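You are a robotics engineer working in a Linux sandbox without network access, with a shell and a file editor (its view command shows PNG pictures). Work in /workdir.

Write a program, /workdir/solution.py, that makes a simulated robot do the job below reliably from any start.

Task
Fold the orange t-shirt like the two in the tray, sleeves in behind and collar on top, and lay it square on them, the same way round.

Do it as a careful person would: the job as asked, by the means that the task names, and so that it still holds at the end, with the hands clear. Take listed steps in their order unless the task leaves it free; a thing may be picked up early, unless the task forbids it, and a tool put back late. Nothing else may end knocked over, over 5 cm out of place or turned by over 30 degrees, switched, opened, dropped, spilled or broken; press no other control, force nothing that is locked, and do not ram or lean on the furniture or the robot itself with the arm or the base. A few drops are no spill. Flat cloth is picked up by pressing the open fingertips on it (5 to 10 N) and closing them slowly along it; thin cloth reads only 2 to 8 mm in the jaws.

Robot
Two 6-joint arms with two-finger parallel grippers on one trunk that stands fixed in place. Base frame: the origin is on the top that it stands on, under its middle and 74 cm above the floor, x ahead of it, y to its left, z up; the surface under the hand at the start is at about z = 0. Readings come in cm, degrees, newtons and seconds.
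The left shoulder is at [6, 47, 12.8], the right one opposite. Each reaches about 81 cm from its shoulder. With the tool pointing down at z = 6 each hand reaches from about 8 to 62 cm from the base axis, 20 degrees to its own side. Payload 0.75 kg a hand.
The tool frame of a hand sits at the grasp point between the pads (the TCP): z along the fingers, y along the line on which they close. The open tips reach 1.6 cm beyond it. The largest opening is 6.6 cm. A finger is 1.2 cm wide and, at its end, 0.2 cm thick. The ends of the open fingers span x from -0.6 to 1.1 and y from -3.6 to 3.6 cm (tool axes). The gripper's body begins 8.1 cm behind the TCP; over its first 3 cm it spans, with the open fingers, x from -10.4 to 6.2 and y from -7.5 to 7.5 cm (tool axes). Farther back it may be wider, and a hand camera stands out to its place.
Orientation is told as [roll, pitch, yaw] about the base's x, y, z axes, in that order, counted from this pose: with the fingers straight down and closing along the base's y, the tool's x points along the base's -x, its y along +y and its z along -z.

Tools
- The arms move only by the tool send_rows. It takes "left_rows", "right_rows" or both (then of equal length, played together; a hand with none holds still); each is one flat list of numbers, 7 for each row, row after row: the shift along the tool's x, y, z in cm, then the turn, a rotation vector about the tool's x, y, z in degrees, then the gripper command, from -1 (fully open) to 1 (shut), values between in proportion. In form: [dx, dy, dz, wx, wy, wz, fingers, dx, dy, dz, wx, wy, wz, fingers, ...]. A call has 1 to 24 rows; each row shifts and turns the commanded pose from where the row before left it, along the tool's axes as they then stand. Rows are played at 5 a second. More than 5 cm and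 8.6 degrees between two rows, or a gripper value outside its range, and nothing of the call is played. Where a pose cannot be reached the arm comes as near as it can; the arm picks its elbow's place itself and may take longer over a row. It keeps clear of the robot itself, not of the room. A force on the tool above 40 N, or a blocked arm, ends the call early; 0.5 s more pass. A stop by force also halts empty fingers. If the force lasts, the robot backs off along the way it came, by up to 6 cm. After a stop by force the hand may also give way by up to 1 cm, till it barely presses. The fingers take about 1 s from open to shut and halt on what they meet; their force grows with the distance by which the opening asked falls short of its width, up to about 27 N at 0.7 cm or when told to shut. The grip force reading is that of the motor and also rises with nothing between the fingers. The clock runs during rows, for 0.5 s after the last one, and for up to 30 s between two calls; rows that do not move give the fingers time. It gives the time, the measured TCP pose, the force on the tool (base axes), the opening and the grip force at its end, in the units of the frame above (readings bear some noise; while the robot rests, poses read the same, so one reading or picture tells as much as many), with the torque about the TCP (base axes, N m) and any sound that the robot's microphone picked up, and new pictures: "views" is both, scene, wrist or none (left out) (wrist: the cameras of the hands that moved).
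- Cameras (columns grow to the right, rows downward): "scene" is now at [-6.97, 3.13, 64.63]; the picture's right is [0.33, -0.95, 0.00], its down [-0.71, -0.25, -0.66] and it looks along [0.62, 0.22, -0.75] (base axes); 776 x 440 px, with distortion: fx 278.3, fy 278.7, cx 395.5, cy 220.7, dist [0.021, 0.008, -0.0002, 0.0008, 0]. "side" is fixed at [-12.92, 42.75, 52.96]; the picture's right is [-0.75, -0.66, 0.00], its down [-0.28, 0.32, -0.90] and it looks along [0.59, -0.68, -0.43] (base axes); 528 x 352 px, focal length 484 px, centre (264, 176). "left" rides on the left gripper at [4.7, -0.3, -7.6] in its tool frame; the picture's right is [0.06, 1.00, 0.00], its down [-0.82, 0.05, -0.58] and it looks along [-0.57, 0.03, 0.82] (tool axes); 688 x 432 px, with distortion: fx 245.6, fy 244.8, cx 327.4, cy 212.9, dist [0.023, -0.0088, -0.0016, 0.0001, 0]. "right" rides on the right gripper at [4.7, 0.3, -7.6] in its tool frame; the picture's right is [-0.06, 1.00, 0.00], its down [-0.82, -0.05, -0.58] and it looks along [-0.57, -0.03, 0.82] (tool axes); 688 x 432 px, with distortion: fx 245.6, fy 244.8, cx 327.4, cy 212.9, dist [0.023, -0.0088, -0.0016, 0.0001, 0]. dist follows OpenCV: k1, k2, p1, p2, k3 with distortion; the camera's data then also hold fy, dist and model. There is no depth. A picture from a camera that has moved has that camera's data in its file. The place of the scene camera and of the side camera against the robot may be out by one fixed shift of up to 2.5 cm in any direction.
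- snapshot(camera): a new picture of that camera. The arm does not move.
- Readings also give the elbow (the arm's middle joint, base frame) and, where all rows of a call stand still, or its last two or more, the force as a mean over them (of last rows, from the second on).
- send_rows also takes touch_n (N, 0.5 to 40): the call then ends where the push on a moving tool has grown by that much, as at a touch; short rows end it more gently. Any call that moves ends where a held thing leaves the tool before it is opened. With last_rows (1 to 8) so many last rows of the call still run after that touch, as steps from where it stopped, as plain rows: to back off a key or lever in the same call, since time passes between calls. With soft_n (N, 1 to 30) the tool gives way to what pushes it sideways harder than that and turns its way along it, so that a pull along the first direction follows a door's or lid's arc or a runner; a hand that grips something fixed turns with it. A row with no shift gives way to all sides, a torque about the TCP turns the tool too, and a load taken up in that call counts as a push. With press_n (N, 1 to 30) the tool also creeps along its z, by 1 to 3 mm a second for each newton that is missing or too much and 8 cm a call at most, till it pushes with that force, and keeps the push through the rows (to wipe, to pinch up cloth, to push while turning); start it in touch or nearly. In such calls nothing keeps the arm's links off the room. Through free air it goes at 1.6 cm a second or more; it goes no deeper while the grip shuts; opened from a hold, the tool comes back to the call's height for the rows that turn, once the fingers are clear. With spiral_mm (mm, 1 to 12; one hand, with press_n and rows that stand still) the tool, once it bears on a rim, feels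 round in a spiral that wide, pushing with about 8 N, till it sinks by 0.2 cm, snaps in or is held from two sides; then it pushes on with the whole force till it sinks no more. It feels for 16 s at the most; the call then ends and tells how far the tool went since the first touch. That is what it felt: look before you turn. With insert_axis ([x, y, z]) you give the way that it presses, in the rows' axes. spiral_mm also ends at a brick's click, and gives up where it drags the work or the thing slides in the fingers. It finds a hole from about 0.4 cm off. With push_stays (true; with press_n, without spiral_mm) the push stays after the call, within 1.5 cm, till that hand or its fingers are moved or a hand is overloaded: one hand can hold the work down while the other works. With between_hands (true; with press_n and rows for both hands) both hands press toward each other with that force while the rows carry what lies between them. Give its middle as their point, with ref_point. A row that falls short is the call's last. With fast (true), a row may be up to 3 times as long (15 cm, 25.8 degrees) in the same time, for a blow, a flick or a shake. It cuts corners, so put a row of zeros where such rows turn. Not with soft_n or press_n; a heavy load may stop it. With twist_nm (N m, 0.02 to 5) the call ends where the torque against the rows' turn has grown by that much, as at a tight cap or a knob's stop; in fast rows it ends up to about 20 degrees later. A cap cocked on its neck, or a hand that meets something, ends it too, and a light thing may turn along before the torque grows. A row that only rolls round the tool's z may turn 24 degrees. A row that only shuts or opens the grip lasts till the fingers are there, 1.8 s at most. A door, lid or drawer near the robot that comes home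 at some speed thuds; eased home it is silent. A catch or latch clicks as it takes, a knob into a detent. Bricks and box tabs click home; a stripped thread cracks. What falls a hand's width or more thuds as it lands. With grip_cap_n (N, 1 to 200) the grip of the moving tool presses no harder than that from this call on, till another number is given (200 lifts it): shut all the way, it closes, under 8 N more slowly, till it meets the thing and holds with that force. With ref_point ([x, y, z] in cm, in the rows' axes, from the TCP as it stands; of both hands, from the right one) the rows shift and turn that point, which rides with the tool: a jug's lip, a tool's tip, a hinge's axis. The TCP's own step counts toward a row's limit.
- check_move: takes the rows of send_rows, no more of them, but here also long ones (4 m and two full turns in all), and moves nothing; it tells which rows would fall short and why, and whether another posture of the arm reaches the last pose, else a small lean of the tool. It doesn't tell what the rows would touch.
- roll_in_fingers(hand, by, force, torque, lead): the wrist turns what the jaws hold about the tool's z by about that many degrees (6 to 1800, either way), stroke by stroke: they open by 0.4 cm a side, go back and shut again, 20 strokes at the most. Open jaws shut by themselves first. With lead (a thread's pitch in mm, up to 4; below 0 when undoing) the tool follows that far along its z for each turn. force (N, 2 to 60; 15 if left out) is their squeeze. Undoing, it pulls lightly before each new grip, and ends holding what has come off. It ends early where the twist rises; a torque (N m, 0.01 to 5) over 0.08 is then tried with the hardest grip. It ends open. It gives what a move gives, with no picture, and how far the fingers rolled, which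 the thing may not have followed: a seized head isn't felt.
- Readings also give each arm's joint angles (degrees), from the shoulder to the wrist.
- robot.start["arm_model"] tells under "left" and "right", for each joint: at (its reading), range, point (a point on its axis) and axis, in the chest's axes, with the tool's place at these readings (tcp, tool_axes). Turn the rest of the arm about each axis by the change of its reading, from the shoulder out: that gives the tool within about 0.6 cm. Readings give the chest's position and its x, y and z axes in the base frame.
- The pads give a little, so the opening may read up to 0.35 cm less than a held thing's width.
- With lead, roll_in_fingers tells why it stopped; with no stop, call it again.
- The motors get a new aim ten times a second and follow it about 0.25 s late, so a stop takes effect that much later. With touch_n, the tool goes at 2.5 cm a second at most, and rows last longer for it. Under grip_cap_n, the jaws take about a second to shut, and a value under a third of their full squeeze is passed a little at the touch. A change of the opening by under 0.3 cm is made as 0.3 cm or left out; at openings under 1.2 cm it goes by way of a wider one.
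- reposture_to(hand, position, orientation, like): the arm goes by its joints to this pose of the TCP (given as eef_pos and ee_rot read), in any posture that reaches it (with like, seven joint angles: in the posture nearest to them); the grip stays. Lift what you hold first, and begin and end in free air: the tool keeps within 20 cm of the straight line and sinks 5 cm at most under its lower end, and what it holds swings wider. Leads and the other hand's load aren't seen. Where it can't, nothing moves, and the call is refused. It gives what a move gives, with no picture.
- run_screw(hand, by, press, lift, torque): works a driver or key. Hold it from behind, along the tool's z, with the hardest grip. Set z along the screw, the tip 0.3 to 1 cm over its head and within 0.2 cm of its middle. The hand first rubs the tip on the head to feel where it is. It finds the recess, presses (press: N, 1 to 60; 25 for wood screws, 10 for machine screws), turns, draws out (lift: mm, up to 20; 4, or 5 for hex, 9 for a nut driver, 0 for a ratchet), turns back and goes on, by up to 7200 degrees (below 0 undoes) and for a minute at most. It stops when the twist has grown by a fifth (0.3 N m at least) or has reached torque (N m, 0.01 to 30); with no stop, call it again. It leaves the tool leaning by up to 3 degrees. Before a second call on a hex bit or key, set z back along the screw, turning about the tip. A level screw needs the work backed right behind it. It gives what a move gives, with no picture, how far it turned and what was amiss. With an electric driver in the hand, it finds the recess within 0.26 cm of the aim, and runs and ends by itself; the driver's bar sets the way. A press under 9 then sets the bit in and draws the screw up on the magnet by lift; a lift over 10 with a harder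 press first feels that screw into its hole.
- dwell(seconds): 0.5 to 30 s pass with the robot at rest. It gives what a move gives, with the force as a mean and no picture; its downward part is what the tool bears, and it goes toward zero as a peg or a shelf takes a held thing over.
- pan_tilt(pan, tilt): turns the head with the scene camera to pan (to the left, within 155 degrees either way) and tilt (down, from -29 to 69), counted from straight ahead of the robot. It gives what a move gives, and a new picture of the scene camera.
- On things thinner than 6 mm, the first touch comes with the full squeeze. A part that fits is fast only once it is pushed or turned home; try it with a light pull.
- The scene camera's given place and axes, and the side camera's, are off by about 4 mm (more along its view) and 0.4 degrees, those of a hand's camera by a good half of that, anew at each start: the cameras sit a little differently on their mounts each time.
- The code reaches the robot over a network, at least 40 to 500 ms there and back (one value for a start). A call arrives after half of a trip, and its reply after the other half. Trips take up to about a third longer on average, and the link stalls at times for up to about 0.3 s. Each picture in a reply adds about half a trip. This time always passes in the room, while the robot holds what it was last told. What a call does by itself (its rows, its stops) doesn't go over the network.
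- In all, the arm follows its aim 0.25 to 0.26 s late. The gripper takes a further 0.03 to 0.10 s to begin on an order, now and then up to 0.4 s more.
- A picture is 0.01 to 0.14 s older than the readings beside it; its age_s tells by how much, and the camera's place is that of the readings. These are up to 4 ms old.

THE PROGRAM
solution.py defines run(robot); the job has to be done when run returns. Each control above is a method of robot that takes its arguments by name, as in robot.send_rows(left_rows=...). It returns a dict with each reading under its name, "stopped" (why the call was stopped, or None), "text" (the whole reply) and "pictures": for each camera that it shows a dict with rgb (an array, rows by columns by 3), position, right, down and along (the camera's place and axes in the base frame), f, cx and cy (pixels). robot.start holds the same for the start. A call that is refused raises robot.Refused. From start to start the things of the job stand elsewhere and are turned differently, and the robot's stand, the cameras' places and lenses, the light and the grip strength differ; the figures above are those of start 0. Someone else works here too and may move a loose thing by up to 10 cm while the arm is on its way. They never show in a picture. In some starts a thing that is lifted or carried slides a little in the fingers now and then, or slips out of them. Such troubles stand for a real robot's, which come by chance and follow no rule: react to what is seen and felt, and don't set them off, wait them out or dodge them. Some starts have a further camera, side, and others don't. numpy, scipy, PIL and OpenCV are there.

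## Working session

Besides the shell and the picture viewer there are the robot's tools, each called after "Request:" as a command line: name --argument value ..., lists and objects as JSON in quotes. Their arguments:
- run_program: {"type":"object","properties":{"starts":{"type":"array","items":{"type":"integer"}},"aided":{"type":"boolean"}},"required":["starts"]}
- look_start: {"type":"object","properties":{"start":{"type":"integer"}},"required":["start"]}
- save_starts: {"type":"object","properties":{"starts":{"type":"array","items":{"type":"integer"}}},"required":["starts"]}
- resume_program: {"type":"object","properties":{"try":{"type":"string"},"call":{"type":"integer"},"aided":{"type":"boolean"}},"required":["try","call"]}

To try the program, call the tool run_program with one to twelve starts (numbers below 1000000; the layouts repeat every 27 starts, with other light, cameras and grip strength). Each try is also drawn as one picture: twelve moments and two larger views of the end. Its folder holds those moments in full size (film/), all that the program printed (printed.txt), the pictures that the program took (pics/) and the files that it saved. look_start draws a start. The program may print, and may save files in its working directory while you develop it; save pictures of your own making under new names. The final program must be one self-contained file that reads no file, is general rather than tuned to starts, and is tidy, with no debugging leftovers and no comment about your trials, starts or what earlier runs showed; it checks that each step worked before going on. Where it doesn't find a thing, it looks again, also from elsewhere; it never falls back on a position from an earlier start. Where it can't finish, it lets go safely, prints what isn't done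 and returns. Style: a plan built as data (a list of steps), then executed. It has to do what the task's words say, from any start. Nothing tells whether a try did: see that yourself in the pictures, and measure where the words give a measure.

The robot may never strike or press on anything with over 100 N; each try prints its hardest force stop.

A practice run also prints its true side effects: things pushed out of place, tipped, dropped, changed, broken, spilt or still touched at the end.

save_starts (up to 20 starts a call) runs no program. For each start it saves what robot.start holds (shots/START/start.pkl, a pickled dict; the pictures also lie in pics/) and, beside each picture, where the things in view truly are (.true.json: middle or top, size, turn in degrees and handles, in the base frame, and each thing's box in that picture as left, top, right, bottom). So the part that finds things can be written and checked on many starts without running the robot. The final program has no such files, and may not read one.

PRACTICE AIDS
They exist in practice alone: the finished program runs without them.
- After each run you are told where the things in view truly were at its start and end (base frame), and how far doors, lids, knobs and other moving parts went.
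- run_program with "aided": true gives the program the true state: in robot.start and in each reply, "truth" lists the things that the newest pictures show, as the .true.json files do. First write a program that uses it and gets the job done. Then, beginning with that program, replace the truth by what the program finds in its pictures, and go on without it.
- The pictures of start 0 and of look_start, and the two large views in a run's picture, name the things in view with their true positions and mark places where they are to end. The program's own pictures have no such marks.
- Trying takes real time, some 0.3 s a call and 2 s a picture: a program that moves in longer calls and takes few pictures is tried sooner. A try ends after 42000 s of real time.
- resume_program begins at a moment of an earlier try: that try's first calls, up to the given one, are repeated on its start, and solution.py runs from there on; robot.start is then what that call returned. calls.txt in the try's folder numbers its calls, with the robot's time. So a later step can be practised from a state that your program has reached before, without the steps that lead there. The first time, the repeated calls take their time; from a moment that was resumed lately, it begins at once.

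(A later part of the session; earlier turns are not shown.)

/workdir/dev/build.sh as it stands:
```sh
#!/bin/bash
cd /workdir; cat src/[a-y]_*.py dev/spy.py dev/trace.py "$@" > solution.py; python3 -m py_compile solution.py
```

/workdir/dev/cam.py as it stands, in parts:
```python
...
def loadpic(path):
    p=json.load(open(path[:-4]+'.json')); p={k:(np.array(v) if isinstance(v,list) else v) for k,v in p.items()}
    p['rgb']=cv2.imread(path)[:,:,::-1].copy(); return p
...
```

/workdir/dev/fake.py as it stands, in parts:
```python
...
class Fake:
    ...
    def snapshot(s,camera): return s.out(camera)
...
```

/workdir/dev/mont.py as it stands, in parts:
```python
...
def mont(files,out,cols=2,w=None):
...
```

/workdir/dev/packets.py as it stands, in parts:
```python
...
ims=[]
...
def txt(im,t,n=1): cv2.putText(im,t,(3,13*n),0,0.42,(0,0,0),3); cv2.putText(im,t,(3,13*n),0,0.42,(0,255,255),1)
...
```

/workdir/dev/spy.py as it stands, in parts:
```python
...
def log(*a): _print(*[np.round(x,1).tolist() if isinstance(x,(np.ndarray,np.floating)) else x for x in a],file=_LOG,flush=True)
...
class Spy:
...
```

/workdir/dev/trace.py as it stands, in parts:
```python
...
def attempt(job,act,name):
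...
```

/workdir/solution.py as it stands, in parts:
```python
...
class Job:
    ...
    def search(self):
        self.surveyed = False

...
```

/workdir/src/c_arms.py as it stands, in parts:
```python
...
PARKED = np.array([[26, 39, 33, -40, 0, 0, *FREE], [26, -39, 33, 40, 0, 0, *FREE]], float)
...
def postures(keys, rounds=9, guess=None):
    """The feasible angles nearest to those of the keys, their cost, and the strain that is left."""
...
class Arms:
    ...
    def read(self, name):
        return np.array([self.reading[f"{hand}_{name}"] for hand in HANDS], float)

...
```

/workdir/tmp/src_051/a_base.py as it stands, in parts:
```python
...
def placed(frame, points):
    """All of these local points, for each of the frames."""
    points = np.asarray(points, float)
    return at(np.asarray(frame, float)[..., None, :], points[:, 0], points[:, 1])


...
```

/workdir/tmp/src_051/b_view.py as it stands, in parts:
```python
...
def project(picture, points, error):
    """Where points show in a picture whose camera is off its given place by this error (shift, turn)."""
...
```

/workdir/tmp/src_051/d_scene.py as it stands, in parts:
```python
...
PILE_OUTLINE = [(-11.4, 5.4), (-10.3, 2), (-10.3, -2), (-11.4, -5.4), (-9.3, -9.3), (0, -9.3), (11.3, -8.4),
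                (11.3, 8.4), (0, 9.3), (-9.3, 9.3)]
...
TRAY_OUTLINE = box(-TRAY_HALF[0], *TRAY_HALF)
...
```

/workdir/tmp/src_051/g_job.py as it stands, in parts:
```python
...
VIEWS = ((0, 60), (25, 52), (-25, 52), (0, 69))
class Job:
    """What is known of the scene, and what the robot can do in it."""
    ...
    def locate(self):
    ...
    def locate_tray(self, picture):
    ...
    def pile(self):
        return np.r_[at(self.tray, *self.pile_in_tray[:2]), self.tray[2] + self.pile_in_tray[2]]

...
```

```bash
cd /workdir && ls runs/051_start445 && grep -n "left the tool" runs/051_start445/calls.txt | head -20; sed -n 1,6p runs/051_start445/calls.txt | cut -c1-400; tail -40 runs/051_start445/calls.txt | cut -c1-260
```

```text
calls.txt
film
film.png
pics
printed.txt
solution.py
1 2.2 s send_rows
2 3.6 s pan_tilt
3 9.6 s send_rows
4 11.1 s send_rows
5 11.9 s send_rows
6 13.2 s send_rows
353 750.4 s send_rows
354 751.3 s send_rows
355 754.4 s send_rows
356 756.2 s send_rows
357 757.4 s send_rows
358 760.5 s send_rows
359 765.1 s send_rows
360 766.6 s send_rows
361 767.4 s send_rows
362 768.2 s send_rows
363 769.5 s send_rows
364 770.4 s send_rows
365 771.4 s send_rows
366 772.4 s send_rows
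367 773.4 s send_rows
368 774.6 s send_rows
369 775.4 s send_rows
370 776.6 s send_rows
371 780.0 s send_rows
372 784.7 s send_rows
373 786.3 s send_rows
374 787.1 s send_rows
375 787.9 s send_rows
376 788.8 s send_rows
377 790.4 s send_rows
378 791.4 s send_rows
379 792.3 s send_rows
380 793.3 s send_rows
381 794.7 s send_rows
382 796.0 s send_rows
383 797.2 s send_rows
384 800.9 s send_rows
385 805.9 s send_rows
386 807.6 s send_rows
387 808.4 s send_rows
388 813.9 s send_rows
389 817.0 s send_rows
390 818.8 s send_rows
391 820.0 s send_rows
392 822.9 s send_rows
```

```bash
cd /workdir && timeout 560 python3 dev/seen.py 051
```

```text
429 80 untidy 0.82 L,R,fold,top [ 0.1  0.9 -0.  -0.1] max [0.4 2.4 0.6 1.1] min [-0.9 -0.4 -0.8 -1. ] neck [-1.25  0.3 ]
430 77 untidy 1.68 L,R,fold,top [ 1.7 -0.3 -1.   1. ] max [ 3.   0.7 -0.1  1.7] min [ 0.7 -3.  -4.3 -1. ] neck [2.75 0.37]
430 250 untidy 0.57 L,R,fold,top [ 0.1 -0.3  0.4 -0.9] max [ 0.2 -0.   1.6 -0.1] min [-0.5 -0.6 -0.  -1.6] neck [1.25 0.21]
431 140 untidy 0.95 L,R,fold,top [-0.1  1.9  0.6 -0.4] max [0.4 2.7 1.4 0.8] min [-0.9  0.6 -1.  -1.4] neck [-1.5   0.46]
431 332 untidy 0.80 L,R,fold,top [ 0.1 -0.6  0.6 -0.6] max [ 1.1 -0.5  1.4  1. ] min [-0.4 -0.8 -0.1 -1.5] neck [1.75 0.4 ]
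432 67 untidy 0.57 L,R,fold,top [-0.  -0.3 -0.6  0.6] max [0.6 0.2 0.1 0.9] min [-0.5 -0.4 -2.5 -0. ] neck [-0.5   0.29]
435 169 untidy 0.72 L,R,fold,top [ 0.9  0.2 -0.6  0.1] max [ 1.   1.5 -0.4  1. ] min [ 0.1 -0.8 -0.9 -0.9] neck [1.   0.16]
438 80 untidy 1.35 L,R,fold,top [-0.   0.4  3.2 -1.2] max [ 0.4  0.7  3.5 -0.7] min [-1.6  0.1  1.2 -2.6] neck [-1.25  0.58]
438 258 untidy 0.80 L,R,fold,top [ 0.1 -0.3 -0.3  0.4] max [0.4 1.2 0.2 1. ] min [-0.9 -0.4 -1.  -1.1] neck [0.   0.56]
441 87 untidy 0.57 L,R,fold,top [ 0.1 -0.  -0.3  0.3] max [0.6 0.7 0.2 1.5] min [-0.1 -0.6 -1.1 -0.6] neck [1.25 0.2 ]
447 78 untidy 0.33 L,R,fold,top [ 0.2 -0.5 -0.5  0.2] max [ 0.7  0.1 -0.3  0.5] min [-0.3 -0.9 -1.1 -0.4] neck [0.5  0.14]
449 94 untidy 0.94 L,R,fold,top [ 0.6  0.9 -0.   0.2] max [1.  1.6 0.4 1.3] min [-0.1 -0.  -1.3 -1.3] neck [-0.25  0.66]
449 304 untidy 0.44 L,R,fold,top [ 0.5  0.1  0.2 -0.3] max [1.2 0.6 0.6 0.1] min [-0.4 -0.9 -0.3 -1.2] neck [0.   0.28]
452 81 untidy 0.44 L,R,fold,top [ 0.6  0.5 -0.4  0.1] max [ 0.9  0.7 -0.1  0.3] min [ 0.2  0.1 -0.5 -0.3] neck [-0.25  0.11]
454 93 untidy 0.68 L,R,fold,top [ 0.5 -0.4  0.6 -0.7] max [ 0.6  0.2  1.5 -0.4] min [-0.5 -0.8 -0.4 -1.6] neck [0.   0.23]
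```

View /workdir/tmp/m.png

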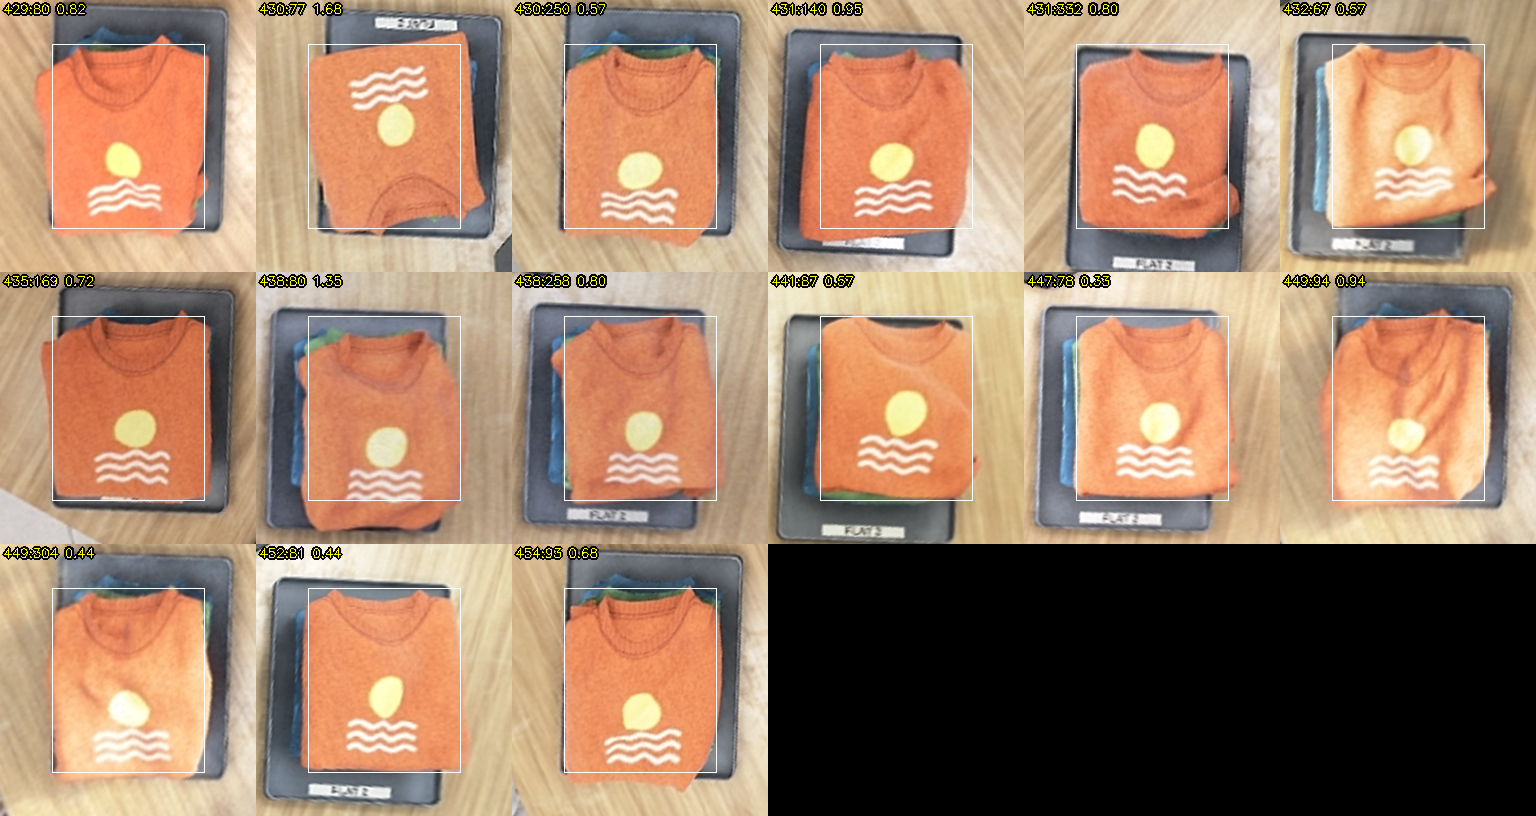

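View /workdir/runs/051_start445/film.png

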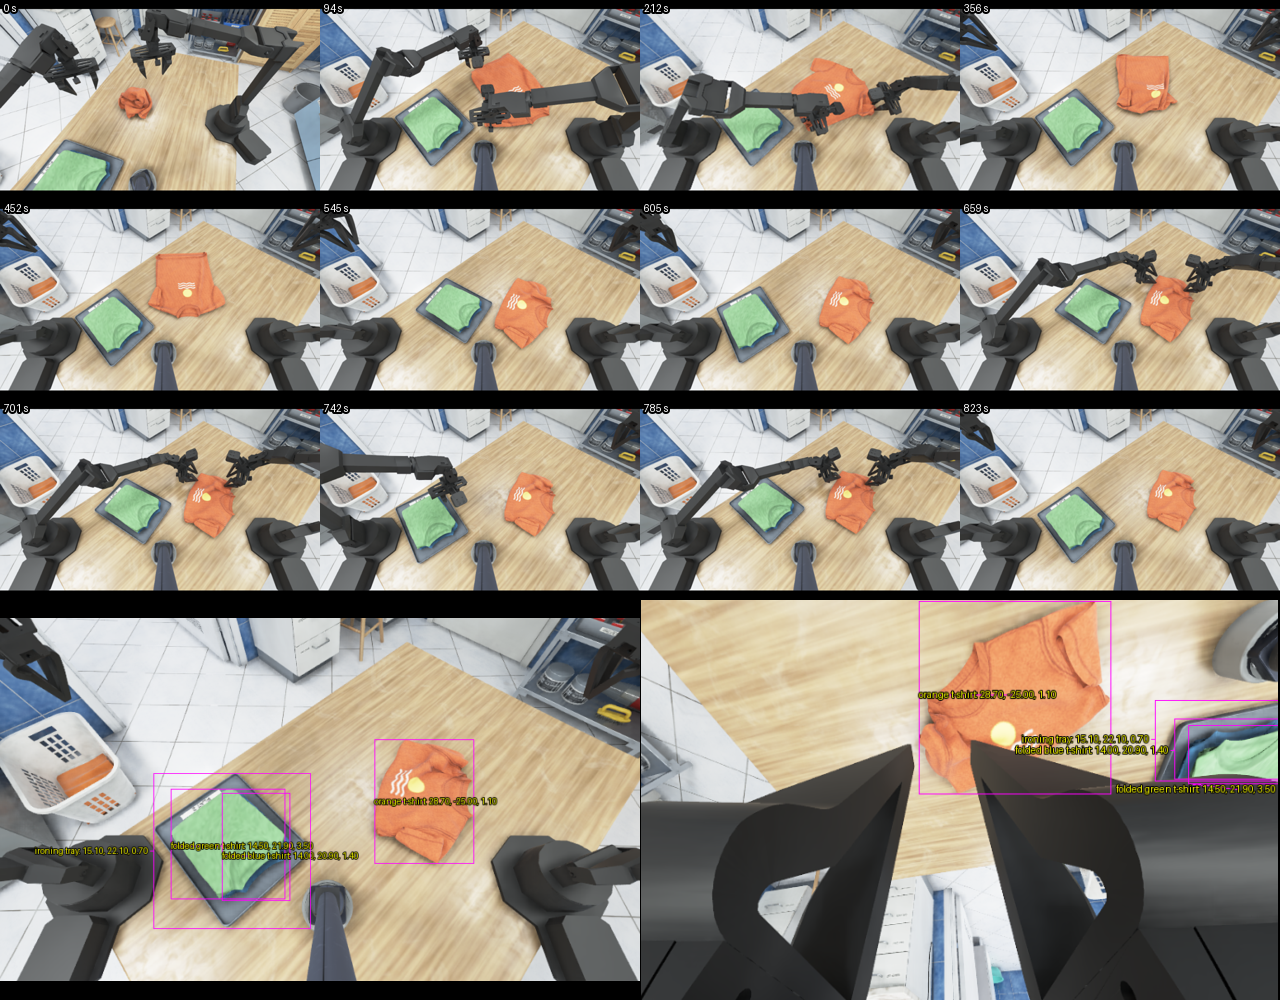

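```bash
cd /workdir && cat dev/x47.py; for r in 046 047 048 049 050; do for d in runs/${r}_start*; do echo == $d; cut -c1-200 $d/printed.txt | head -24; done; done
```

```text
def run(robot):
    r=Spy(robot); job=Job(r); job.arms.park(False); a=job.arms
    for xy,yaw in (((7.5,-22.1),11),((25,-25),-41),((7.5,-22.1),45),((7.5,-22.1),74),((14,-9),-12),((41,-30),-64),((14,-3),-10)):
      for force in (9,16) if yaw in (11,-41) else (9,):
        keys=alone(1,key(xy,0,yaw,10,0,LEVEL)); log('>>>',f'{xy[0]},{xy[1]},{yaw},{force}')
        try:
            a.move(raised(keys,12),raised(keys,3),opening=4); a.press(keys,force); a.shut(at_work(keys),force)
        except Setback as e: pass
        a.move(raised(keys,12),opening=4)
== runs/046_start5
== runs/047_start422
== runs/047_start5
== runs/048_start422
== runs/049_start422
== runs/050_start422
```

```bash
cd /workdir && cat dev/spy.py dev/res.py dev/jobat.py; timeout 300 python3 dev/seen.py 051 430 --story --range 55,165 --ppc 3 --cols 8 --box=5,60,-20,45
```

```text
# ---- development only: records every call
import os, time, pickle, json
INRUN=os.path.basename(os.path.dirname(os.getcwd()))=='runs'
START=int(os.getcwd().split('start')[-1]) if INRUN else 0
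_LOG=open('log.txt','w') if INRUN else None
_print=print; DEBUG=[]
def log(*a): _print(*[np.round(x,1).tolist() if isinstance(x,(np.ndarray,np.floating)) else x for x in a],file=_LOG,flush=True)
print=log
class Spy:
    def __init__(s,r): s.r=r; s.start=r.start; s.Refused=r.Refused; s.k=0; s.rec=[]; s.truth={}; s.cpu=time.process_time(); s.see(r.start)
    def see(s,r):
        for t in r.get('truth') or []: s.truth[t['name']]=t
    def __getattr__(s,n):
        def call(**k):
            import inspect
            tag='.'.join([f.function for f in inspect.stack(0)[1:5] if f.function not in('move','run','<lambda>','execute','_run','<module>','_run_code','_run_module_code')][:2][::-1])
            cpu=time.process_time()-s.cpu
            r=getattr(s.r,n)(**k); s.k+=1; s.see(r)
            line=f"{s.k} {tag} t={r.get('time_s')}"+(f" cpu={cpu:.1f}" if cpu>0.5 else '')
            for h in HANDS:
                if h+'_eef_pos' in r and n=='send_rows':
                    R=Rotation.from_euler('xyz',r[h+'_ee_rot'],degrees=True).as_matrix(); t=np.array(r[h+'_eef_pos'])-1.6*R[:,2]
                    if norm(t-PARKED[HANDS.index(h),:3])>3: line+=f" |{h[0]} {t[0]:.1f},{t[1]:.1f},{t[2]:.1f} F{r[h+'_wrist_force'][2]:.0f} w{r[h+'_gripper_width']}"
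            if r.get('stopped') or 'short by' in r['text']: line+=' !! '+str(r.get('stopped'))+' '+' '.join(l for l in r['text'].split('\n') if 'short by' in l)
            log(line)
            for c,p in (r.get('pictures') or {}).items():
                f=f"v{s.k:03d}_{tag}_{c}"; cv2.imwrite(f+'.png',p['rgb'][:,:,::-1]); json.dump({k:(v.tolist() if hasattr(v,'tolist') else v) for k,v in p.items() if k!='rgb'},open(f+'.json','w'))
            s.rec.append((s.k,tag,{k:v for k,v in r.items() if k!='pictures'}))
            if INRUN and r.get('pictures'): pickle.dump(s.rec,open('rec.pkl','wb'))
            s.cpu=time.process_time()
            return r
        return call
# ---- development only: carries on from a saved state
def restored(robot,src,k):
    r=Spy(robot); job=Job(r); d=f'/workdir/runs/{src}'
    st=[s for s in pickle.load(open(d+'/states.pkl','rb')) if s['k']==k][0]; env=pickle.load(open(d+'/env.pkl','rb'))
    for n in ('error','tray','home','pile_in_tray','tray_taken'): setattr(job,n,st[n])
    job.table=env['table']; job.clear=np.minimum(depth_in(job.table),off_robot(MAP)); job.palette=Palette.__new__(Palette); vars(job.palette).update(env['palette'])
    job.view=VIEWS[0]; job.arms.keys=PARKED.copy(); job.arms.angles=postures(PARKED)[0]; attempt(job,lambda j:None,'look'); return job
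def report(job):
    t=job.robot.truth; o,g=t['orange t-shirt'],t['folded green t-shirt']; P=np.r_[g['centre'][:2],g['yaw']-90]; e=local(P,job.cloth.edge)
    _print('centre',local(P,o['centre'][:2]).round(1),'neck',local(P,o['neck'][:2]).round(1),'z',o['centre'][2],'top',o['top_z'],'edge',e.min(0).round(1),e.max(0).round(1),'corners',local(P,np.array(o.get('corners',[[0,0,0]]))[:,:2]).round(1).tolist())
def inspect_packet(job):
    P=job.pile(); a=job.arms
    ks=[]
    for h,ang in ((0,heading(SHOULDERS[0,:2]-P[:2])-35),(1,heading(SHOULDERS[1,:2]-P[:2]))):
        ks.append(key(P[:2]+17*way(ang),11,wrap(ang+180),65 if h else 40,0,FREE))
    ks=np.array(ks); a.move(raised(ks,12),ks,opening=6.6); job.robot.snapshot(camera='left'); job.robot.snapshot(camera='right')
def jobat(first,f):
    job=Job.__new__(Job); job.tray=job.home=job.pile_in_tray=job.error=job.cloth=None; job.surveyed=job.tray_taken=job.approved=job.alarmed=False
    job.held,job.missed=[],[]; job.openings=job.spreads=job.all_spreads=job.hauls=job.draws=job.packets=0; job.chance=np.random.default_rng(0)
    job.picture=loadpic(first); job.locate(); job.tray_taken=True; job.picture=loadpic(f); job.tray=None; job.locate(); return job
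```

View /workdir/tmp/m.png

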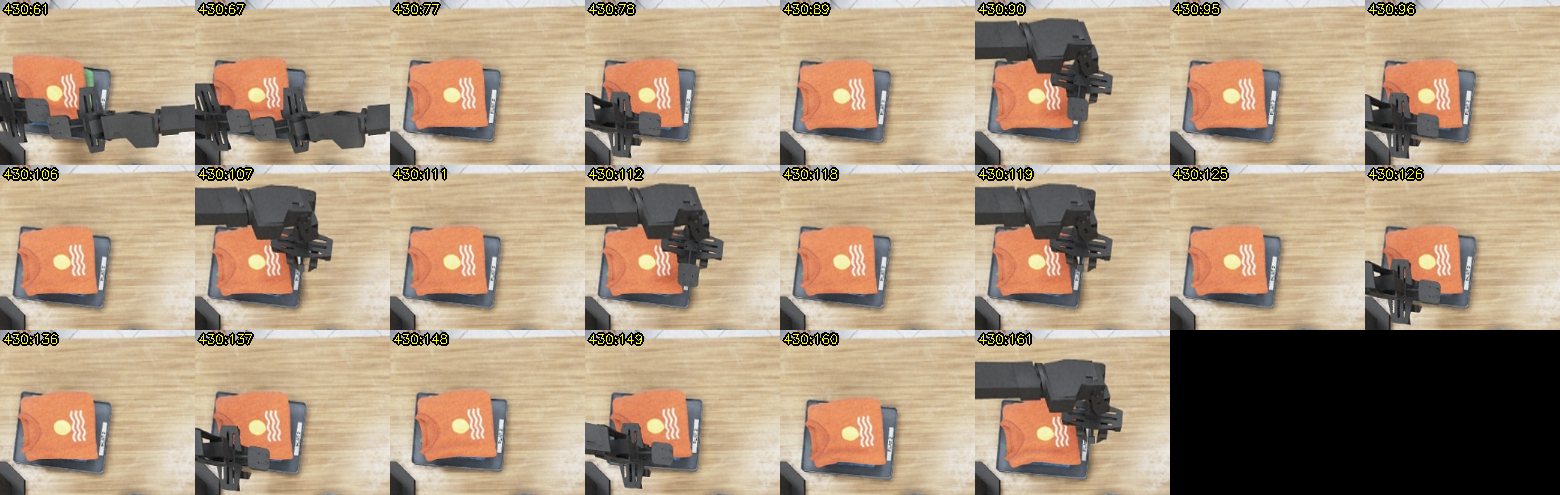

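```bash
cd /workdir && cat dev/x46.py; for r in 047_start422 048_start422 049_start422; do echo == $r; sed -n '/^def run(robot):/,$p' runs/$r/solution.py | tail -12 | cut -c1-220; python3 - <<E
import re
out=[]
for l in open('runs/$r/log.txt'):
    if l.startswith('>>>'): out.append('\n'+l.strip()+': ')
    else:
        m=re.search(r'F(-?\d+) w([\d.]+)',l)
        if m: out.append(f"{m[1]}/{float(m[2]):.1f}{'!' if '!!' in l else ''} ")
print(''.join(out)[:2500])
E
done
```

```text
def run(robot):
    r=Spy(robot); job=Job(r); job.arms.park(False)
    def show(): log('    ',job.arms.read('wrist_force'),job.arms.read('joint angles'),job.arms.trim)
    _play=job.arms.play
    def play(rows,view):
        try: _play(rows,view)
        finally: show()
    job.arms.play=play
    tests=[(abreast(np.array([18.9,-14.5,-87.6]),0,0,24.27,10,0,LEVEL),4,9),(abreast(np.array([19.,-15.1,-89.4]),0,0,24.5,10,0,LEVEL),4,9),(abreast(np.array([21.1,-19.5,-78.6]),0,0,27.8,10,0,LEVEL),4,9),
           (side_pinch(np.array([36.6,-9.3,60.2]),1,14.46),(4.5,6.4),16),(side_pinch(np.array([36.6,-9.3,60.2]),-1,14.46),(4.5,6.4),16)]
    for keys,opening,force in tests:
        log('>>>')
        for act in (lambda:job.pinch(keys,opening,force),job.let_go,lambda:job.arms.park(False)):
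            try: act()
            except Setback as e: log('SETBACK',e); log(job.arms.reading['text'][:700]) if 'hold' not in str(e) else 0
== 047_start422
    r=Spy(robot); job=Job(r); job.arms.park(False); a=job.arms
    for xy,yaw in (((7.5,-22.1),11),((6.8,-15),2)):
      for mode in ('fast','slow','lift','fast','slow','lift'):
        keys=alone(1,key(xy,0,yaw,10,0,LEVEL)); log('>>>',mode)
        try:
            a.move(raised(keys,8),raised(keys,3),opening=4); job.press(keys,15)
            if mode=='slow':
                rows=np.zeros((8,2,7)); rows[:,0,6]=1-2*4/WIDEST; rows[:,1,6]=np.linspace(1-2*4/WIDEST,1,9)[1:]; a.opening[1]=0; a.play(rows,False)
            elif mode=='lift': a.move(opening=(4,0),trim=a.trim+[[0,0,0],[0,0,.12]])
            else: a.move(opening=(4,0),trim=a.trim)
        except Setback as e: a.adopt_reading(BOTH)
        a.move(opening=4,trim=a.trim)

>>> fast: 3/4.0 4/4.0 16/4.1 2/3.1! 3/3.9 
>>> slow: 4/4.0 5/4.0 13/4.0 18/4.0 10/2.5! 3/3.9 
>>> lift: 4/4.0 4/4.0 15/4.1 1/2.8! 1/4.0 
>>> fast: 3/4.0 4/4.0 16/4.1 2/3.2! 3/3.9 
>>> slow: 4/4.0 5/4.0 14/4.0 17/4.0 0/3.3! 7/3.9 
>>> lift: 4/4.0 4/4.0 15/4.1 1/2.6! 3/4.0 
>>> fast: 3/4.0 14/4.1 16/4.1 1/1.7! 1/4.0 
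>>> slow: 4/4.0 16/4.0 10/1.7! 2/3.9 
>>> lift: 4/4.0 20/4.1 2/1.4! 2/4.0 
>>> fast: 4/4.0 18/4.1 1/1.8! -1/4.0 
>>> slow: 4/4.0 10/4.0 21/4.1 6/2.1! 3/4.0 
>>> lift: 3/4.0 18/4.1 2/2.1! 2/3.9 
== 048_start422
def run(robot):
    r=Spy(robot); job=Job(r); job.arms.park(False); a=job.arms
    for xy,yaw in (((7.5,-22.1),11),((6.8,-15),2),((25,-25),-41),((30,-15),-37)):
      for mode in ('ease9','ease16','soft'):
        keys=alone(1,key(xy,0,yaw,10,0,LEVEL)); log('>>>',mode)
        try:
            a.move(raised(keys,8),raised(keys,3),opening=4); job.press(keys,9 if mode=='ease9' else 16)
            if mode=='soft':
                rows=np.zeros((1,7)); rows[:,6]=1; a.reading=r.send_rows(right_rows=rows.ravel().tolist(),soft_n=20); a.adopt_reading(BOTH)
            else: a.shut(at_work(keys))
        except Setback as e: a.adopt_reading(BOTH)
        a.move(opening=4,trim=a.trim)

>>> ease9: 3/4.0 4/4.0 5/4.0 13/4.0 2/2.5! 3/3.9 
>>> ease16: 2/4.0 5/4.0 16/4.0 1/2.8! 0/4.0 
>>> soft: 4/4.0 4/4.0 14/4.0 16/4.0 1/2.9! 1/4.0 
>>> ease9: 4/4.0 4/4.0 21/4.1 1/1.6! 1/4.0 
>>> ease16: 4/4.0 14/4.0 22/4.1 1/2.5! 1/4.0 
>>> soft: 4/4.1 18/4.1 5/2.3! 2/3.9 
>>> ease9: 4/3.9 4/3.9 14/4.0 1/0.0! 1/4.0 
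>>> ease16: 5/4.0 19/4.1 -0/2.5! 0/4.0 
>>> soft: 4/4.0 14/4.0 21/4.1 2/2.9! 1/4.0 
>>> ease9: 4/4.0 10/4.0 11/0.1 9/3.9 
>>> ease16: 3/4.0 23/4.1 15/0.0 14/3.9 
>>> soft: 4/4.0 20/4.0 16/0.3 12/3.8 
== 049_start422
        keys=alone(1,key(xy,0,yaw,10,0,LEVEL)); log('>>>',mode)
        try:
            a.move(raised(keys,8),raised(keys,3),opening=4); job.press(keys,9 if mode!='press16' else 16)
            if mode!='step':
                rows=np.zeros((1,7)); rows[:,6]=1; a.reading=r.send_rows(right_rows=rows.ravel().tolist(),press_n=int(mode[5:])); open('text.txt','a').write(a.reading['text']+'\n\n')
                if a.reading['stopped']: a.adopt_reading(BOTH)
            else:
                for o in (3.5,3,2.5,2,1.4,0):
                    trim=a.trim.copy(); trim[1,2]+=max(a.read('wrist_force')[1,2]-12,0)/50
                    a.move(opening=(4,o),trim=trim)
        except Setback as e: a.adopt_reading(BOTH)
        a.move(raised(keys,8),raised(keys,3),opening=4)

>>> press9: 3/4.0 4/4.0 5/4.0 12/4.0 2/2.7! 4/4.0 
>>> press16: 4/4.0 4/4.0 13/4.1 24/4.1 1/3.4! 3/4.0 
>>> step: 5/4.0 5/4.0 5/4.0 4/4.0 16/4.1 28/3.6 19/3.1 18/2.7 15/2.2 0/1.4 -0/0.0 5/4.0 
>>> press9: 4/4.0 12/4.0 1/1.5! 4/4.0 
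>>> press16: 3/4.0 15/4.0 24/4.1 1/2.0! 3/4.0 
>>> step: 4/4.0 7/4.0 16/4.1 20/3.6 21/3.2 17/2.8 18/2.3 -2/1.4 -0/0.0 3/4.0 
>>> press9: 5/4.0 4/4.0 15/4.1 1/2.0! 4/4.0 
>>> press16: 4/4.0 14/4.0 22/4.1 1/2.6! 4/4.0 
>>> step: 4/4.0 2/4.0 19/4.0 25/3.7 21/3.1 18/2.8 2/2.0 1/1.4 0/0.0 4/4.0 
```

```bash
cd /workdir && cat dev/packets.py | head -30; cat dev/common.py | head -50; cat > tmp/t430.py <<'E'
__name__='x'
exec(open('/workdir/dev/packets.py').read())
d='/workdir/runs/051_start430'; num=lambda f:int(os.path.basename(f).split('_')[0])
fs=sorted(glob.glob(d+'/pics/*_scene.png'),key=num)[1:]
job=Job.__new__(Job); job.tray=job.home=job.pile_in_tray=job.error=job.cloth=None; job.surveyed=job.tray_taken=False
nums=[num(f) for f in fs]; ims=[]
for f in fs:
    n=num(f)
    if n>170: break
    pic=job.picture=loadpic(f)
    if n+1 in nums or n+2 in nums: job.locate()
    elif n in (61,67): job.locate_tray(pic)
    if n>35: print(n,job.tray.round(1),job.pile().round(1))
    if n in (50,51,52,53,54,55,61,67,77,78,90,107):
        im=np.ascontiguousarray(cv2.resize(pic['rgb'],None,fx=3,fy=3,interpolation=cv2.INTER_CUBIC))
        for poly,z,col in ((placed(job.tray,TRAY_OUTLINE),1.2,(255,0,0)),(placed(job.pile(),PILE_OUTLINE),4.1,(0,0,255))):
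            cv2.polylines(im,[(project(pic,np.c_[poly,np.full(len(poly),z)],job.error)*3+1).astype(np.int32)],True,col,1)
        c=(project(pic,np.r_[job.tray[:2],2],job.error)*3).astype(int); im=im[c[1]-190:c[1]+190,c[0]-230:c[0]+270].copy(); txt(im,str(n)); ims.append(im)
print(job.error)
mont(ims,'/workdir/tmp/m.png',3)
E
python3 tmp/t430.py
```

```text
# usage: packets.py RUN [starts]: the packets in the pile's true frame
exec(open('/workdir/dev/vt.py').read())
ims=[]
def framed(pic,err,P,z,half=(17,16),ppc=9):
    V,U=np.meshgrid(np.arange(-half[0],half[0],1/ppc),np.arange(-half[1],half[1],1/ppc),indexing='ij')
    px=project(pic,np.dstack([at(P,V,U),np.full(V.shape,z)]),err).astype(np.float32)
    im=np.ascontiguousarray(cv2.remap(np.asarray(pic['rgb']),px[...,0],px[...,1],cv2.INTER_CUBIC)[...,::-1])
    f=lambda l:((np.asarray(l)[...,::-1]+half[::-1])*ppc).round().astype(np.int32)
    return im,f
def txt(im,t,n=1): cv2.putText(im,t,(3,13*n),0,0.42,(0,0,0),3); cv2.putText(im,t,(3,13*n),0,0.42,(0,255,255),1)
if __name__=='__main__':
  for st in states(sys.argv[1],sys.argv[2:]):
    if not st.get('on_pile') or st['act']=='open_out': continue
    t=st['truth']; g=t.get('folded green t-shirt')
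    P=np.r_[g['centre'][:2],g['yaw']-90] if g else np.r_[at(st['tray'],*st['pile_in_tray'][:2]),st['tray'][2]+st['pile_in_tray'][2]]
    im,f=framed(loadpic(st['f']),st['error'],P,5.9)
    cv2.polylines(im,[f(box(-11.45,11.45,9.45))],True,(255,255,255),1); cv2.polylines(im,[f(local(P,st['edge']))],True,(255,0,0),1)
    B=np.r_[at(st['tray'],*st['pile_in_tray'][:2]),st['tray'][2]+st['pile_in_tray'][2]]
    txt(im,f"{st['id']} {st['act']} {st['laid']}"); 
    if g:
        o=t['orange t-shirt']; cv2.circle(im,tuple(map(int,f(local(P,o['neck'][:2])))),3,(0,0,0),-1)
        txt(im,f"pile err {local(P,B[:2]).round(1)} {wrap(B[2]-P[2]):.0f}",2)
        if 'corners' in o: cv2.polylines(im,[f(local(P,np.array(o['corners'])[:,:2]))],True,(0,0,0),1)
    ims.append(im)
  mont(ims,'/workdir/tmp/m.png',6); print(len(ims))
PARK={'left':(20,33),'right':(20,-38)}
def park(b,hands=HANDS,tag='park',views='scene',up=10):
    b.go(tag,views=views,**{h:[W(b.aim(h),max(up,b.aim(h)[2])),W(PARK[h],28,-45 if h=='left' else 45)] for h in hands})
def wrap(a): return (a+180)%360-180
def held(b,hands=HANDS): return all(b.last[h+'_gripper_width']>0.05 for h in hands)
def pair(b,pl,pr,width=4.0,lean=0,press=9):
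    """pinch two points, closing across the line between them; returns the yaws for a pair along y"""
    e=unit(pl-pr); n=np.array([-e[1],e[0]]); turn=wrap(90-ang(e))
    y={'left':-90-turn+FLIP['left'],'right':90-turn+FLIP['right']}
    b.pinch({'left':(pl,y['left']),'right':(pr,y['right'])},width=width,press=press,lean={'left':lean*e,'right':-lean*e})
    return turn
def carry(b,tag,keys,span,**kw):
    """keys: (mid, heading of right->left, z, lean vector, outward lean)"""
    out={h:[] for h in HANDS}
    for m,a,z,ln,ol in keys:
        e=dirv(a)
        for h,sg in (('left',1),('right',-1)):
            out[h].append(W(np.asarray(m)+sg*e*span/2,z,a-90-sg*90+FLIP[h],lean=np.asarray(ln)+sg*ol*e*(FLIP[h]==0 or m[1]<10)))
    b.go(tag,**out,**kw)
O=np.zeros(2)
def swing(m0,a0,z0,m1,a1,z1,ol=0):
    return [(m0+(np.asarray(m1)-m0)*t,a0+wrap(a1-a0)*t,z0+(z1-z0)*t,O,ol) for t in (0,1/3,2/3,1)]
def resumed(b):
    for h in HANDS:
        y=-45 if h=='left' else 45; R=stance(h,P(PARK[h],28),y); b.cmd[h]=(P(PARK[h],28)-TIP*R[:,2],R); b.yaw[h]=y
FLIP={'left':0,'right':0}
43 [34.2 45.1  0. ] [33.  45.6  1.7]
44 [34.2 45.1  0. ] [33.  45.6  1.7]
52 [26.3 24.3 83.6] [26.9 23.8 86.1]
53 [26.3 24.3 83.6] [26.9 23.8 86.1]
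61 [25.9 23.9 85.5] [26.5 23.5 88. ]
67 [26.1 24.2 83.2] [26.8 23.7 85.8]
77 [26.2 24.3 83.4] [26.8 23.8 85.9]
78 [26.2 24.3 83.4] [26.8 23.8 85.9]
89 [25.9 24.4 83. ] [26.5 23.9 85.5]
90 [25.9 24.4 83. ] [26.5 23.9 85.5]
95 [25.9 24.4 82.8] [26.6 23.9 85.4]
96 [25.9 24.4 82.8] [26.6 23.9 85.4]
106 [25.6 24.3 82.9] [26.3 23.8 85.4]
107 [25.6 24.3 82.9] [26.3 23.8 85.4]
111 [25.6 24.3 82.7] [26.3 23.8 85.3]
112 [25.6 24.3 82.7] [26.3 23.8 85.3]
118 [25.6 24.3 82.7] [26.3 23.8 85.2]
119 [25.6 24.3 82.7] [26.3 23.8 85.2]
125 [25.7 24.2 82.7] [26.3 23.7 85.2]
126 [25.7 24.2 82.7] [26.3 23.7 85.2]
136 [25.5 24.2 82.6] [26.1 23.7 85.1]
137 [25.5 24.2 82.6] [26.1 23.7 85.1]
148 [25.8 21.8 85.5] [26.5 21.4 88. ]
149 [25.8 21.8 85.5] [26.5 21.4 88. ]
160 [23.3 21.9 85. ] [24.  21.4 87.5]
161 [23.3 21.9 85. ] [24.  21.4 87.5]
167 [23.3 21.9 85. ] [24.  21.4 87.5]
168 [23.3 21.9 85. ] [24.  21.4 87.5]
[-1.32454262  0.98836858 -0.31699759  0.11282611  0.06200003 -0.15733209]
```

View /workdir/tmp/m.png

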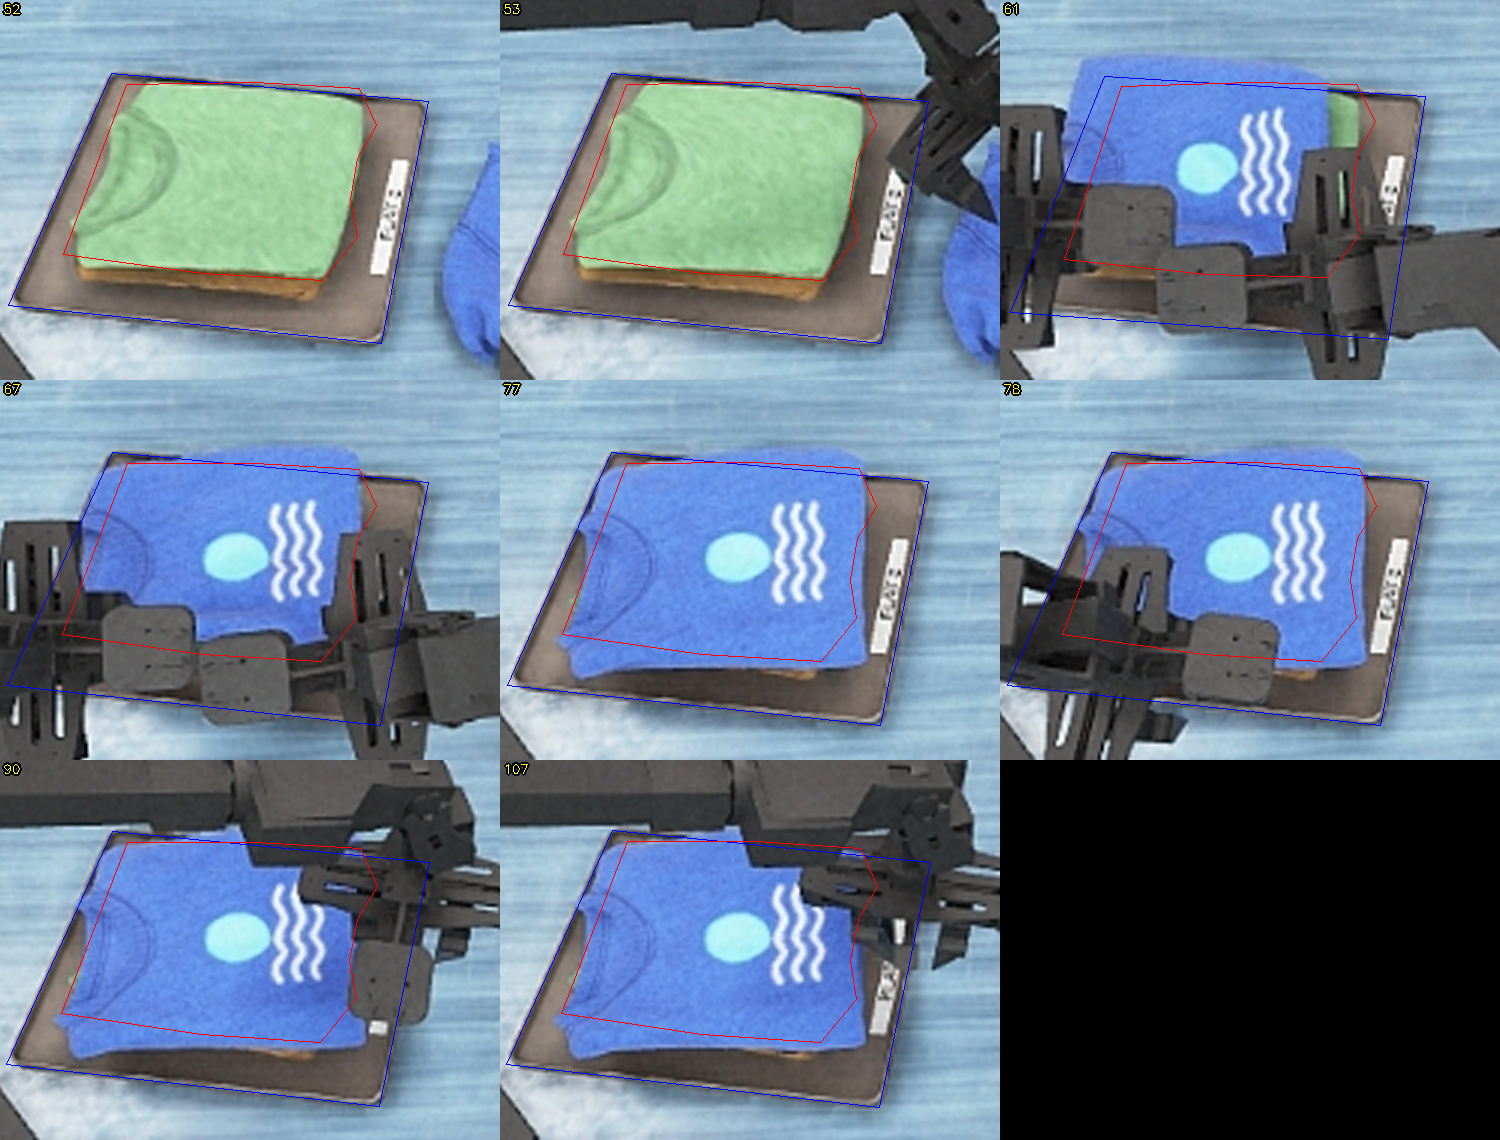

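```bash
cd /workdir && ls runs/051_start430/pics | grep png | tr '\n' ' '; cat runs/051_start430/pics/077_scene.json | tr -d '\n ' | cut -c1-600; echo; sed -n 44,110p runs/051_start430/calls.txt | awk '{printf "%s:%s ",$1,$2}'; echo; ls runs/051_start445/pics | grep png | tr '\n' ' ' | sed 's/_scene.png//g'; sed -n 200,290p runs/051_start445/calls.txt | awk '{printf "%s:%s ",$1,$2}'
```

```text
000_left.png 000_right.png 000_scene.png 000_side.png 002_scene.png 003_scene.png 012_scene.png 013_scene.png 022_scene.png 023_scene.png 033_scene.png 034_scene.png 043_scene.png 044_scene.png 052_scene.png 053_scene.png 061_scene.png 067_scene.png 077_scene.png 078_scene.png 089_scene.png 090_scene.png 095_scene.png 096_scene.png 106_scene.png 107_scene.png 111_scene.png 112_scene.png 118_scene.png 119_scene.png 125_scene.png 126_scene.png 136_scene.png 137_scene.png 148_scene.png 149_scene.png 160_scene.png 161_scene.png 167_scene.png 168_scene.png 182_scene.png 183_scene.png 190_scene.png 191_scene.png 199_scene.png 200_scene.png 207_scene.png 208_scene.png 216_scene.png 217_scene.png 224_scene.png 225_scene.png 231_scene.png 232_scene.png 241_scene.png 250_scene.png 251_scene.png 258_scene.png {"position":[-8.03,0.0,62.87],"right":[-0.0001,-1.0,0.0],"down":[-0.8666,0.0,-0.4991],"along":[0.4991,0.0,-0.8666],"f":274.8,"cx":395.5,"cy":220.7,"fy":275.1,"dist":[0.021,0.008,-0.0002,0.0008,0],"model":"radial","age_s":0.052}

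44:134.0 45:136.3 46:139.1 47:142.6 48:145.3 49:148.3 50:149.2 51:152.4 52:154.6 53:157.4 54:160.6 55:161.5 56:163.6 57:165.2 58:167.8 59:169.0 60:171.4 61:172.5 62:174.3 63:175.5 64:179.0 65:184.0 66:185.6 67:186.9 68:188.4 69:189.4 70:190.6 71:192.0 72:193.0 73:194.3 74:195.7 75:198.0 76:205.0 77:206.6 78:208.0 79:208.9 80:210.3 81:214.6 82:219.5 83:221.1 84:222.0 85:223.1 86:224.0 87:224.9 88:226.0 89:227.3 90:228.6 91:230.1 92:232.4 93:237.6 94:239.7 95:240.6 96:242.0 97:244.6 98:251.8 99:253.6 100:254.5 101:255.4 102:256.3 103:257.7 104:262.0 105:266.9 106:268.8 107:269.7 108:270.6 109:271.5 110:272.8 
000_left.png 000_right.png 000 000_side.png 002 003 010 011 018 019 028 029 038 039 048 049 058 059 067 068 087 088 102 103 113 114 122 123 131 132 139 140 147 148 155 156 173 174 181 182 201 202 209 210 221 222 238 239 251 252 265 266 277 278 285 286 300 301 313 314 326 327 340 341 355 356 363 364 377 378 390 391 403 404 411 200:498.2 201:499.4 202:501.3 203:505.9 204:507.4 205:508.3 206:509.1 207:509.8 208:511.4 209:512.3 210:513.3 211:514.3 212:515.3 213:516.3 214:517.2 215:518.2 216:519.6 217:520.5 218:521.8 219:525.2 220:529.7 221:531.2 222:532.0 223:532.8 224:534.2 225:535.6 226:536.6 227:537.6 228:538.6 229:539.9 230:540.7 231:542.0 232:545.4 233:549.9 234:551.4 235:552.7 236:554.0 237:554.8 238:555.8 239:556.8 240:558.0 241:558.8 242:559.8 243:561.2 244:562.0 245:563.2 246:566.6 247:571.2 248:572.6 249:573.4 250:575.0 251:576.0 252:577.0 253:578.0 254:578.9 255:580.2 256:581.0 257:582.2 258:585.7 259:589.4 260:590.9 261:591.7 262:597.2 263:600.5 264:602.3 265:603.5 266:605.4 267:608.5 268:609.9 269:610.7 270:611.5 271:612.2 272:613.2 273:614.2 274:615.0 275:615.8 276:621.4 277:626.9 278:630.0 279:631.0 280:632.2 281:634.3 282:638.9 283:640.8 284:642.1 285:642.9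 286:643.6 287:644.6 288:645.4 289:646.4 290:647.4 
```

```bash
cd /workdir && cat dev/cam.py | head -20; cat > dev/res2.py <<'E'
# ---- development only: rebuilds the job of a clean try from its pictures
import glob,sys
sys.path.insert(0,'/workdir/dev')
def loadpic(f):
    p=json.load(open(f[:-4]+'.json')); p['rgb']=cv2.imread(f)[...,::-1].copy(); p['position']=np.array(p['position']); return p
def rebuilt(robot,src,first,tray,pile_pic=None):
    r=Spy(robot); job=Job(r); d=f'/workdir/runs/{src}/pics/'
    job.picture=loadpic(d+f'{first:03d}_scene.png'); job.locate(); job.tray_taken=True; job.tray=np.array(tray,float)
    if pile_pic: job.locate_tray(loadpic(d+f'{pile_pic:03d}_scene.png'))
    job.view=VIEWS[0]; job.arms.keys=PARKED.copy(); job.arms.angles=postures(PARKED)[0]; attempt(job,lambda j:None,'look'); return job
E
cat > dev/x52.py <<'E'
LIMIT=1e9; NOREDO=False
def run(robot):
    job=rebuilt(robot,'051_start430',2,(26,24,-96),52); a=job.arms
    _hover=Job.hover
    def hover(job,keys,height,opening):
        log('keys',keys[0,:6]); _hover(job,keys,height,opening)
    Job.hover=hover
    _press=a.press
    def press(keys,force):
        _press(keys,force); log('trim',a.trim[0]); job.robot.snapshot(camera='left'); job.robot.snapshot(camera='scene')
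    a.press=press
    for k in range(3):
        if attempt(job,Job.make_room,'room'): break
        job.failures+=1
E
dev/build.sh dev/res2.py dev/x52.py
```

```text
import numpy as np, cv2, json, pickle
def loadpic(path):
    p=json.load(open(path[:-4]+'.json')); p={k:(np.array(v) if isinstance(v,list) else v) for k,v in p.items()}
    p['rgb']=cv2.imread(path)[:,:,::-1].copy(); return p
def project(pic,X):
    X=np.asarray(X,float)-pic['position']
    z=X@pic['along']; z=np.where(z>1e-3,z,1e-3)
    x=X@pic['right']/z; y=X@pic['down']/z
    k1,k2,p1,p2,k3=pic.get('dist',np.zeros(5)); r2=x*x+y*y; f=1+r2*(k1+r2*(k2+r2*k3))
    return np.stack([pic['cx']+pic['f']*(x*f+2*p1*x*y+p2*(r2+2*x*x)),pic['cy']+pic.get('fy',pic['f'])*(y*f+p1*(r2+2*y*y)+2*p2*x*y)],-1)
def topdown(pic,x0=-40,x1=70,y0=-70,y1=70,res=0.25,z=0,img=None):
    xs=np.arange(x1,x0,-res); ys=np.arange(y1,y0,-res)
    X=np.stack(np.broadcast_arrays(xs[:,None],ys[None,:],z),-1)
    uv=project(pic,X).astype(np.float32)
    return cv2.remap(pic['rgb'] if img is None else img,uv[...,0],uv[...,1],cv2.INTER_CUBIC)
```

Request:
resume_program --try "051_start430" --call 64 --aided true

```text
start 430: the program ran to its end; ended at 221 s after 23 calls; force stops 0; side effects: none; picture: runs/052_start430/film.png
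truly, at the start (base frame, cm): orange t-shirt middle [33.0, 1.2, 3.4], its own corners (two of the hem, then the upper outer ends) [[36.1, 5.2, 0.1], [34.0, -1.2, 0.1], [33.1, -8.2, 0.1], [31.4, 9.0, 0.1]], the middle of its top edge [33.2, -2.1, 6.2], 18% lying open; folded green t-shirt middle [33.1, 45.3, 3.5], turned 91.0 degrees; folded blue t-shirt middle [32.1, 45.0, 1.4], turned 88.0 degrees; ironing tray middle [33.8, 44.8, 0.7], turned 90.0 degrees
truly, at the end (base frame, cm): orange t-shirt middle [37.9, 44.5, 5.6], its own corners (two of the hem, then the upper outer ends) [[31.0, 41.4, 4.7], [29.4, 45.2, 4.7], [36.1, 42.0, 5.4], [35.6, 48.9, 5.8]], the middle of its top edge [26.4, 41.0, 4.7], 30% lying open; folded green t-shirt middle [35.8, 45.3, 3.5], turned 93.0 degrees; folded blue t-shirt middle [34.8, 44.9, 1.4], turned 90.0 degrees; ironing tray middle [36.5, 44.9, 0.7], turned 92.0 degrees
```

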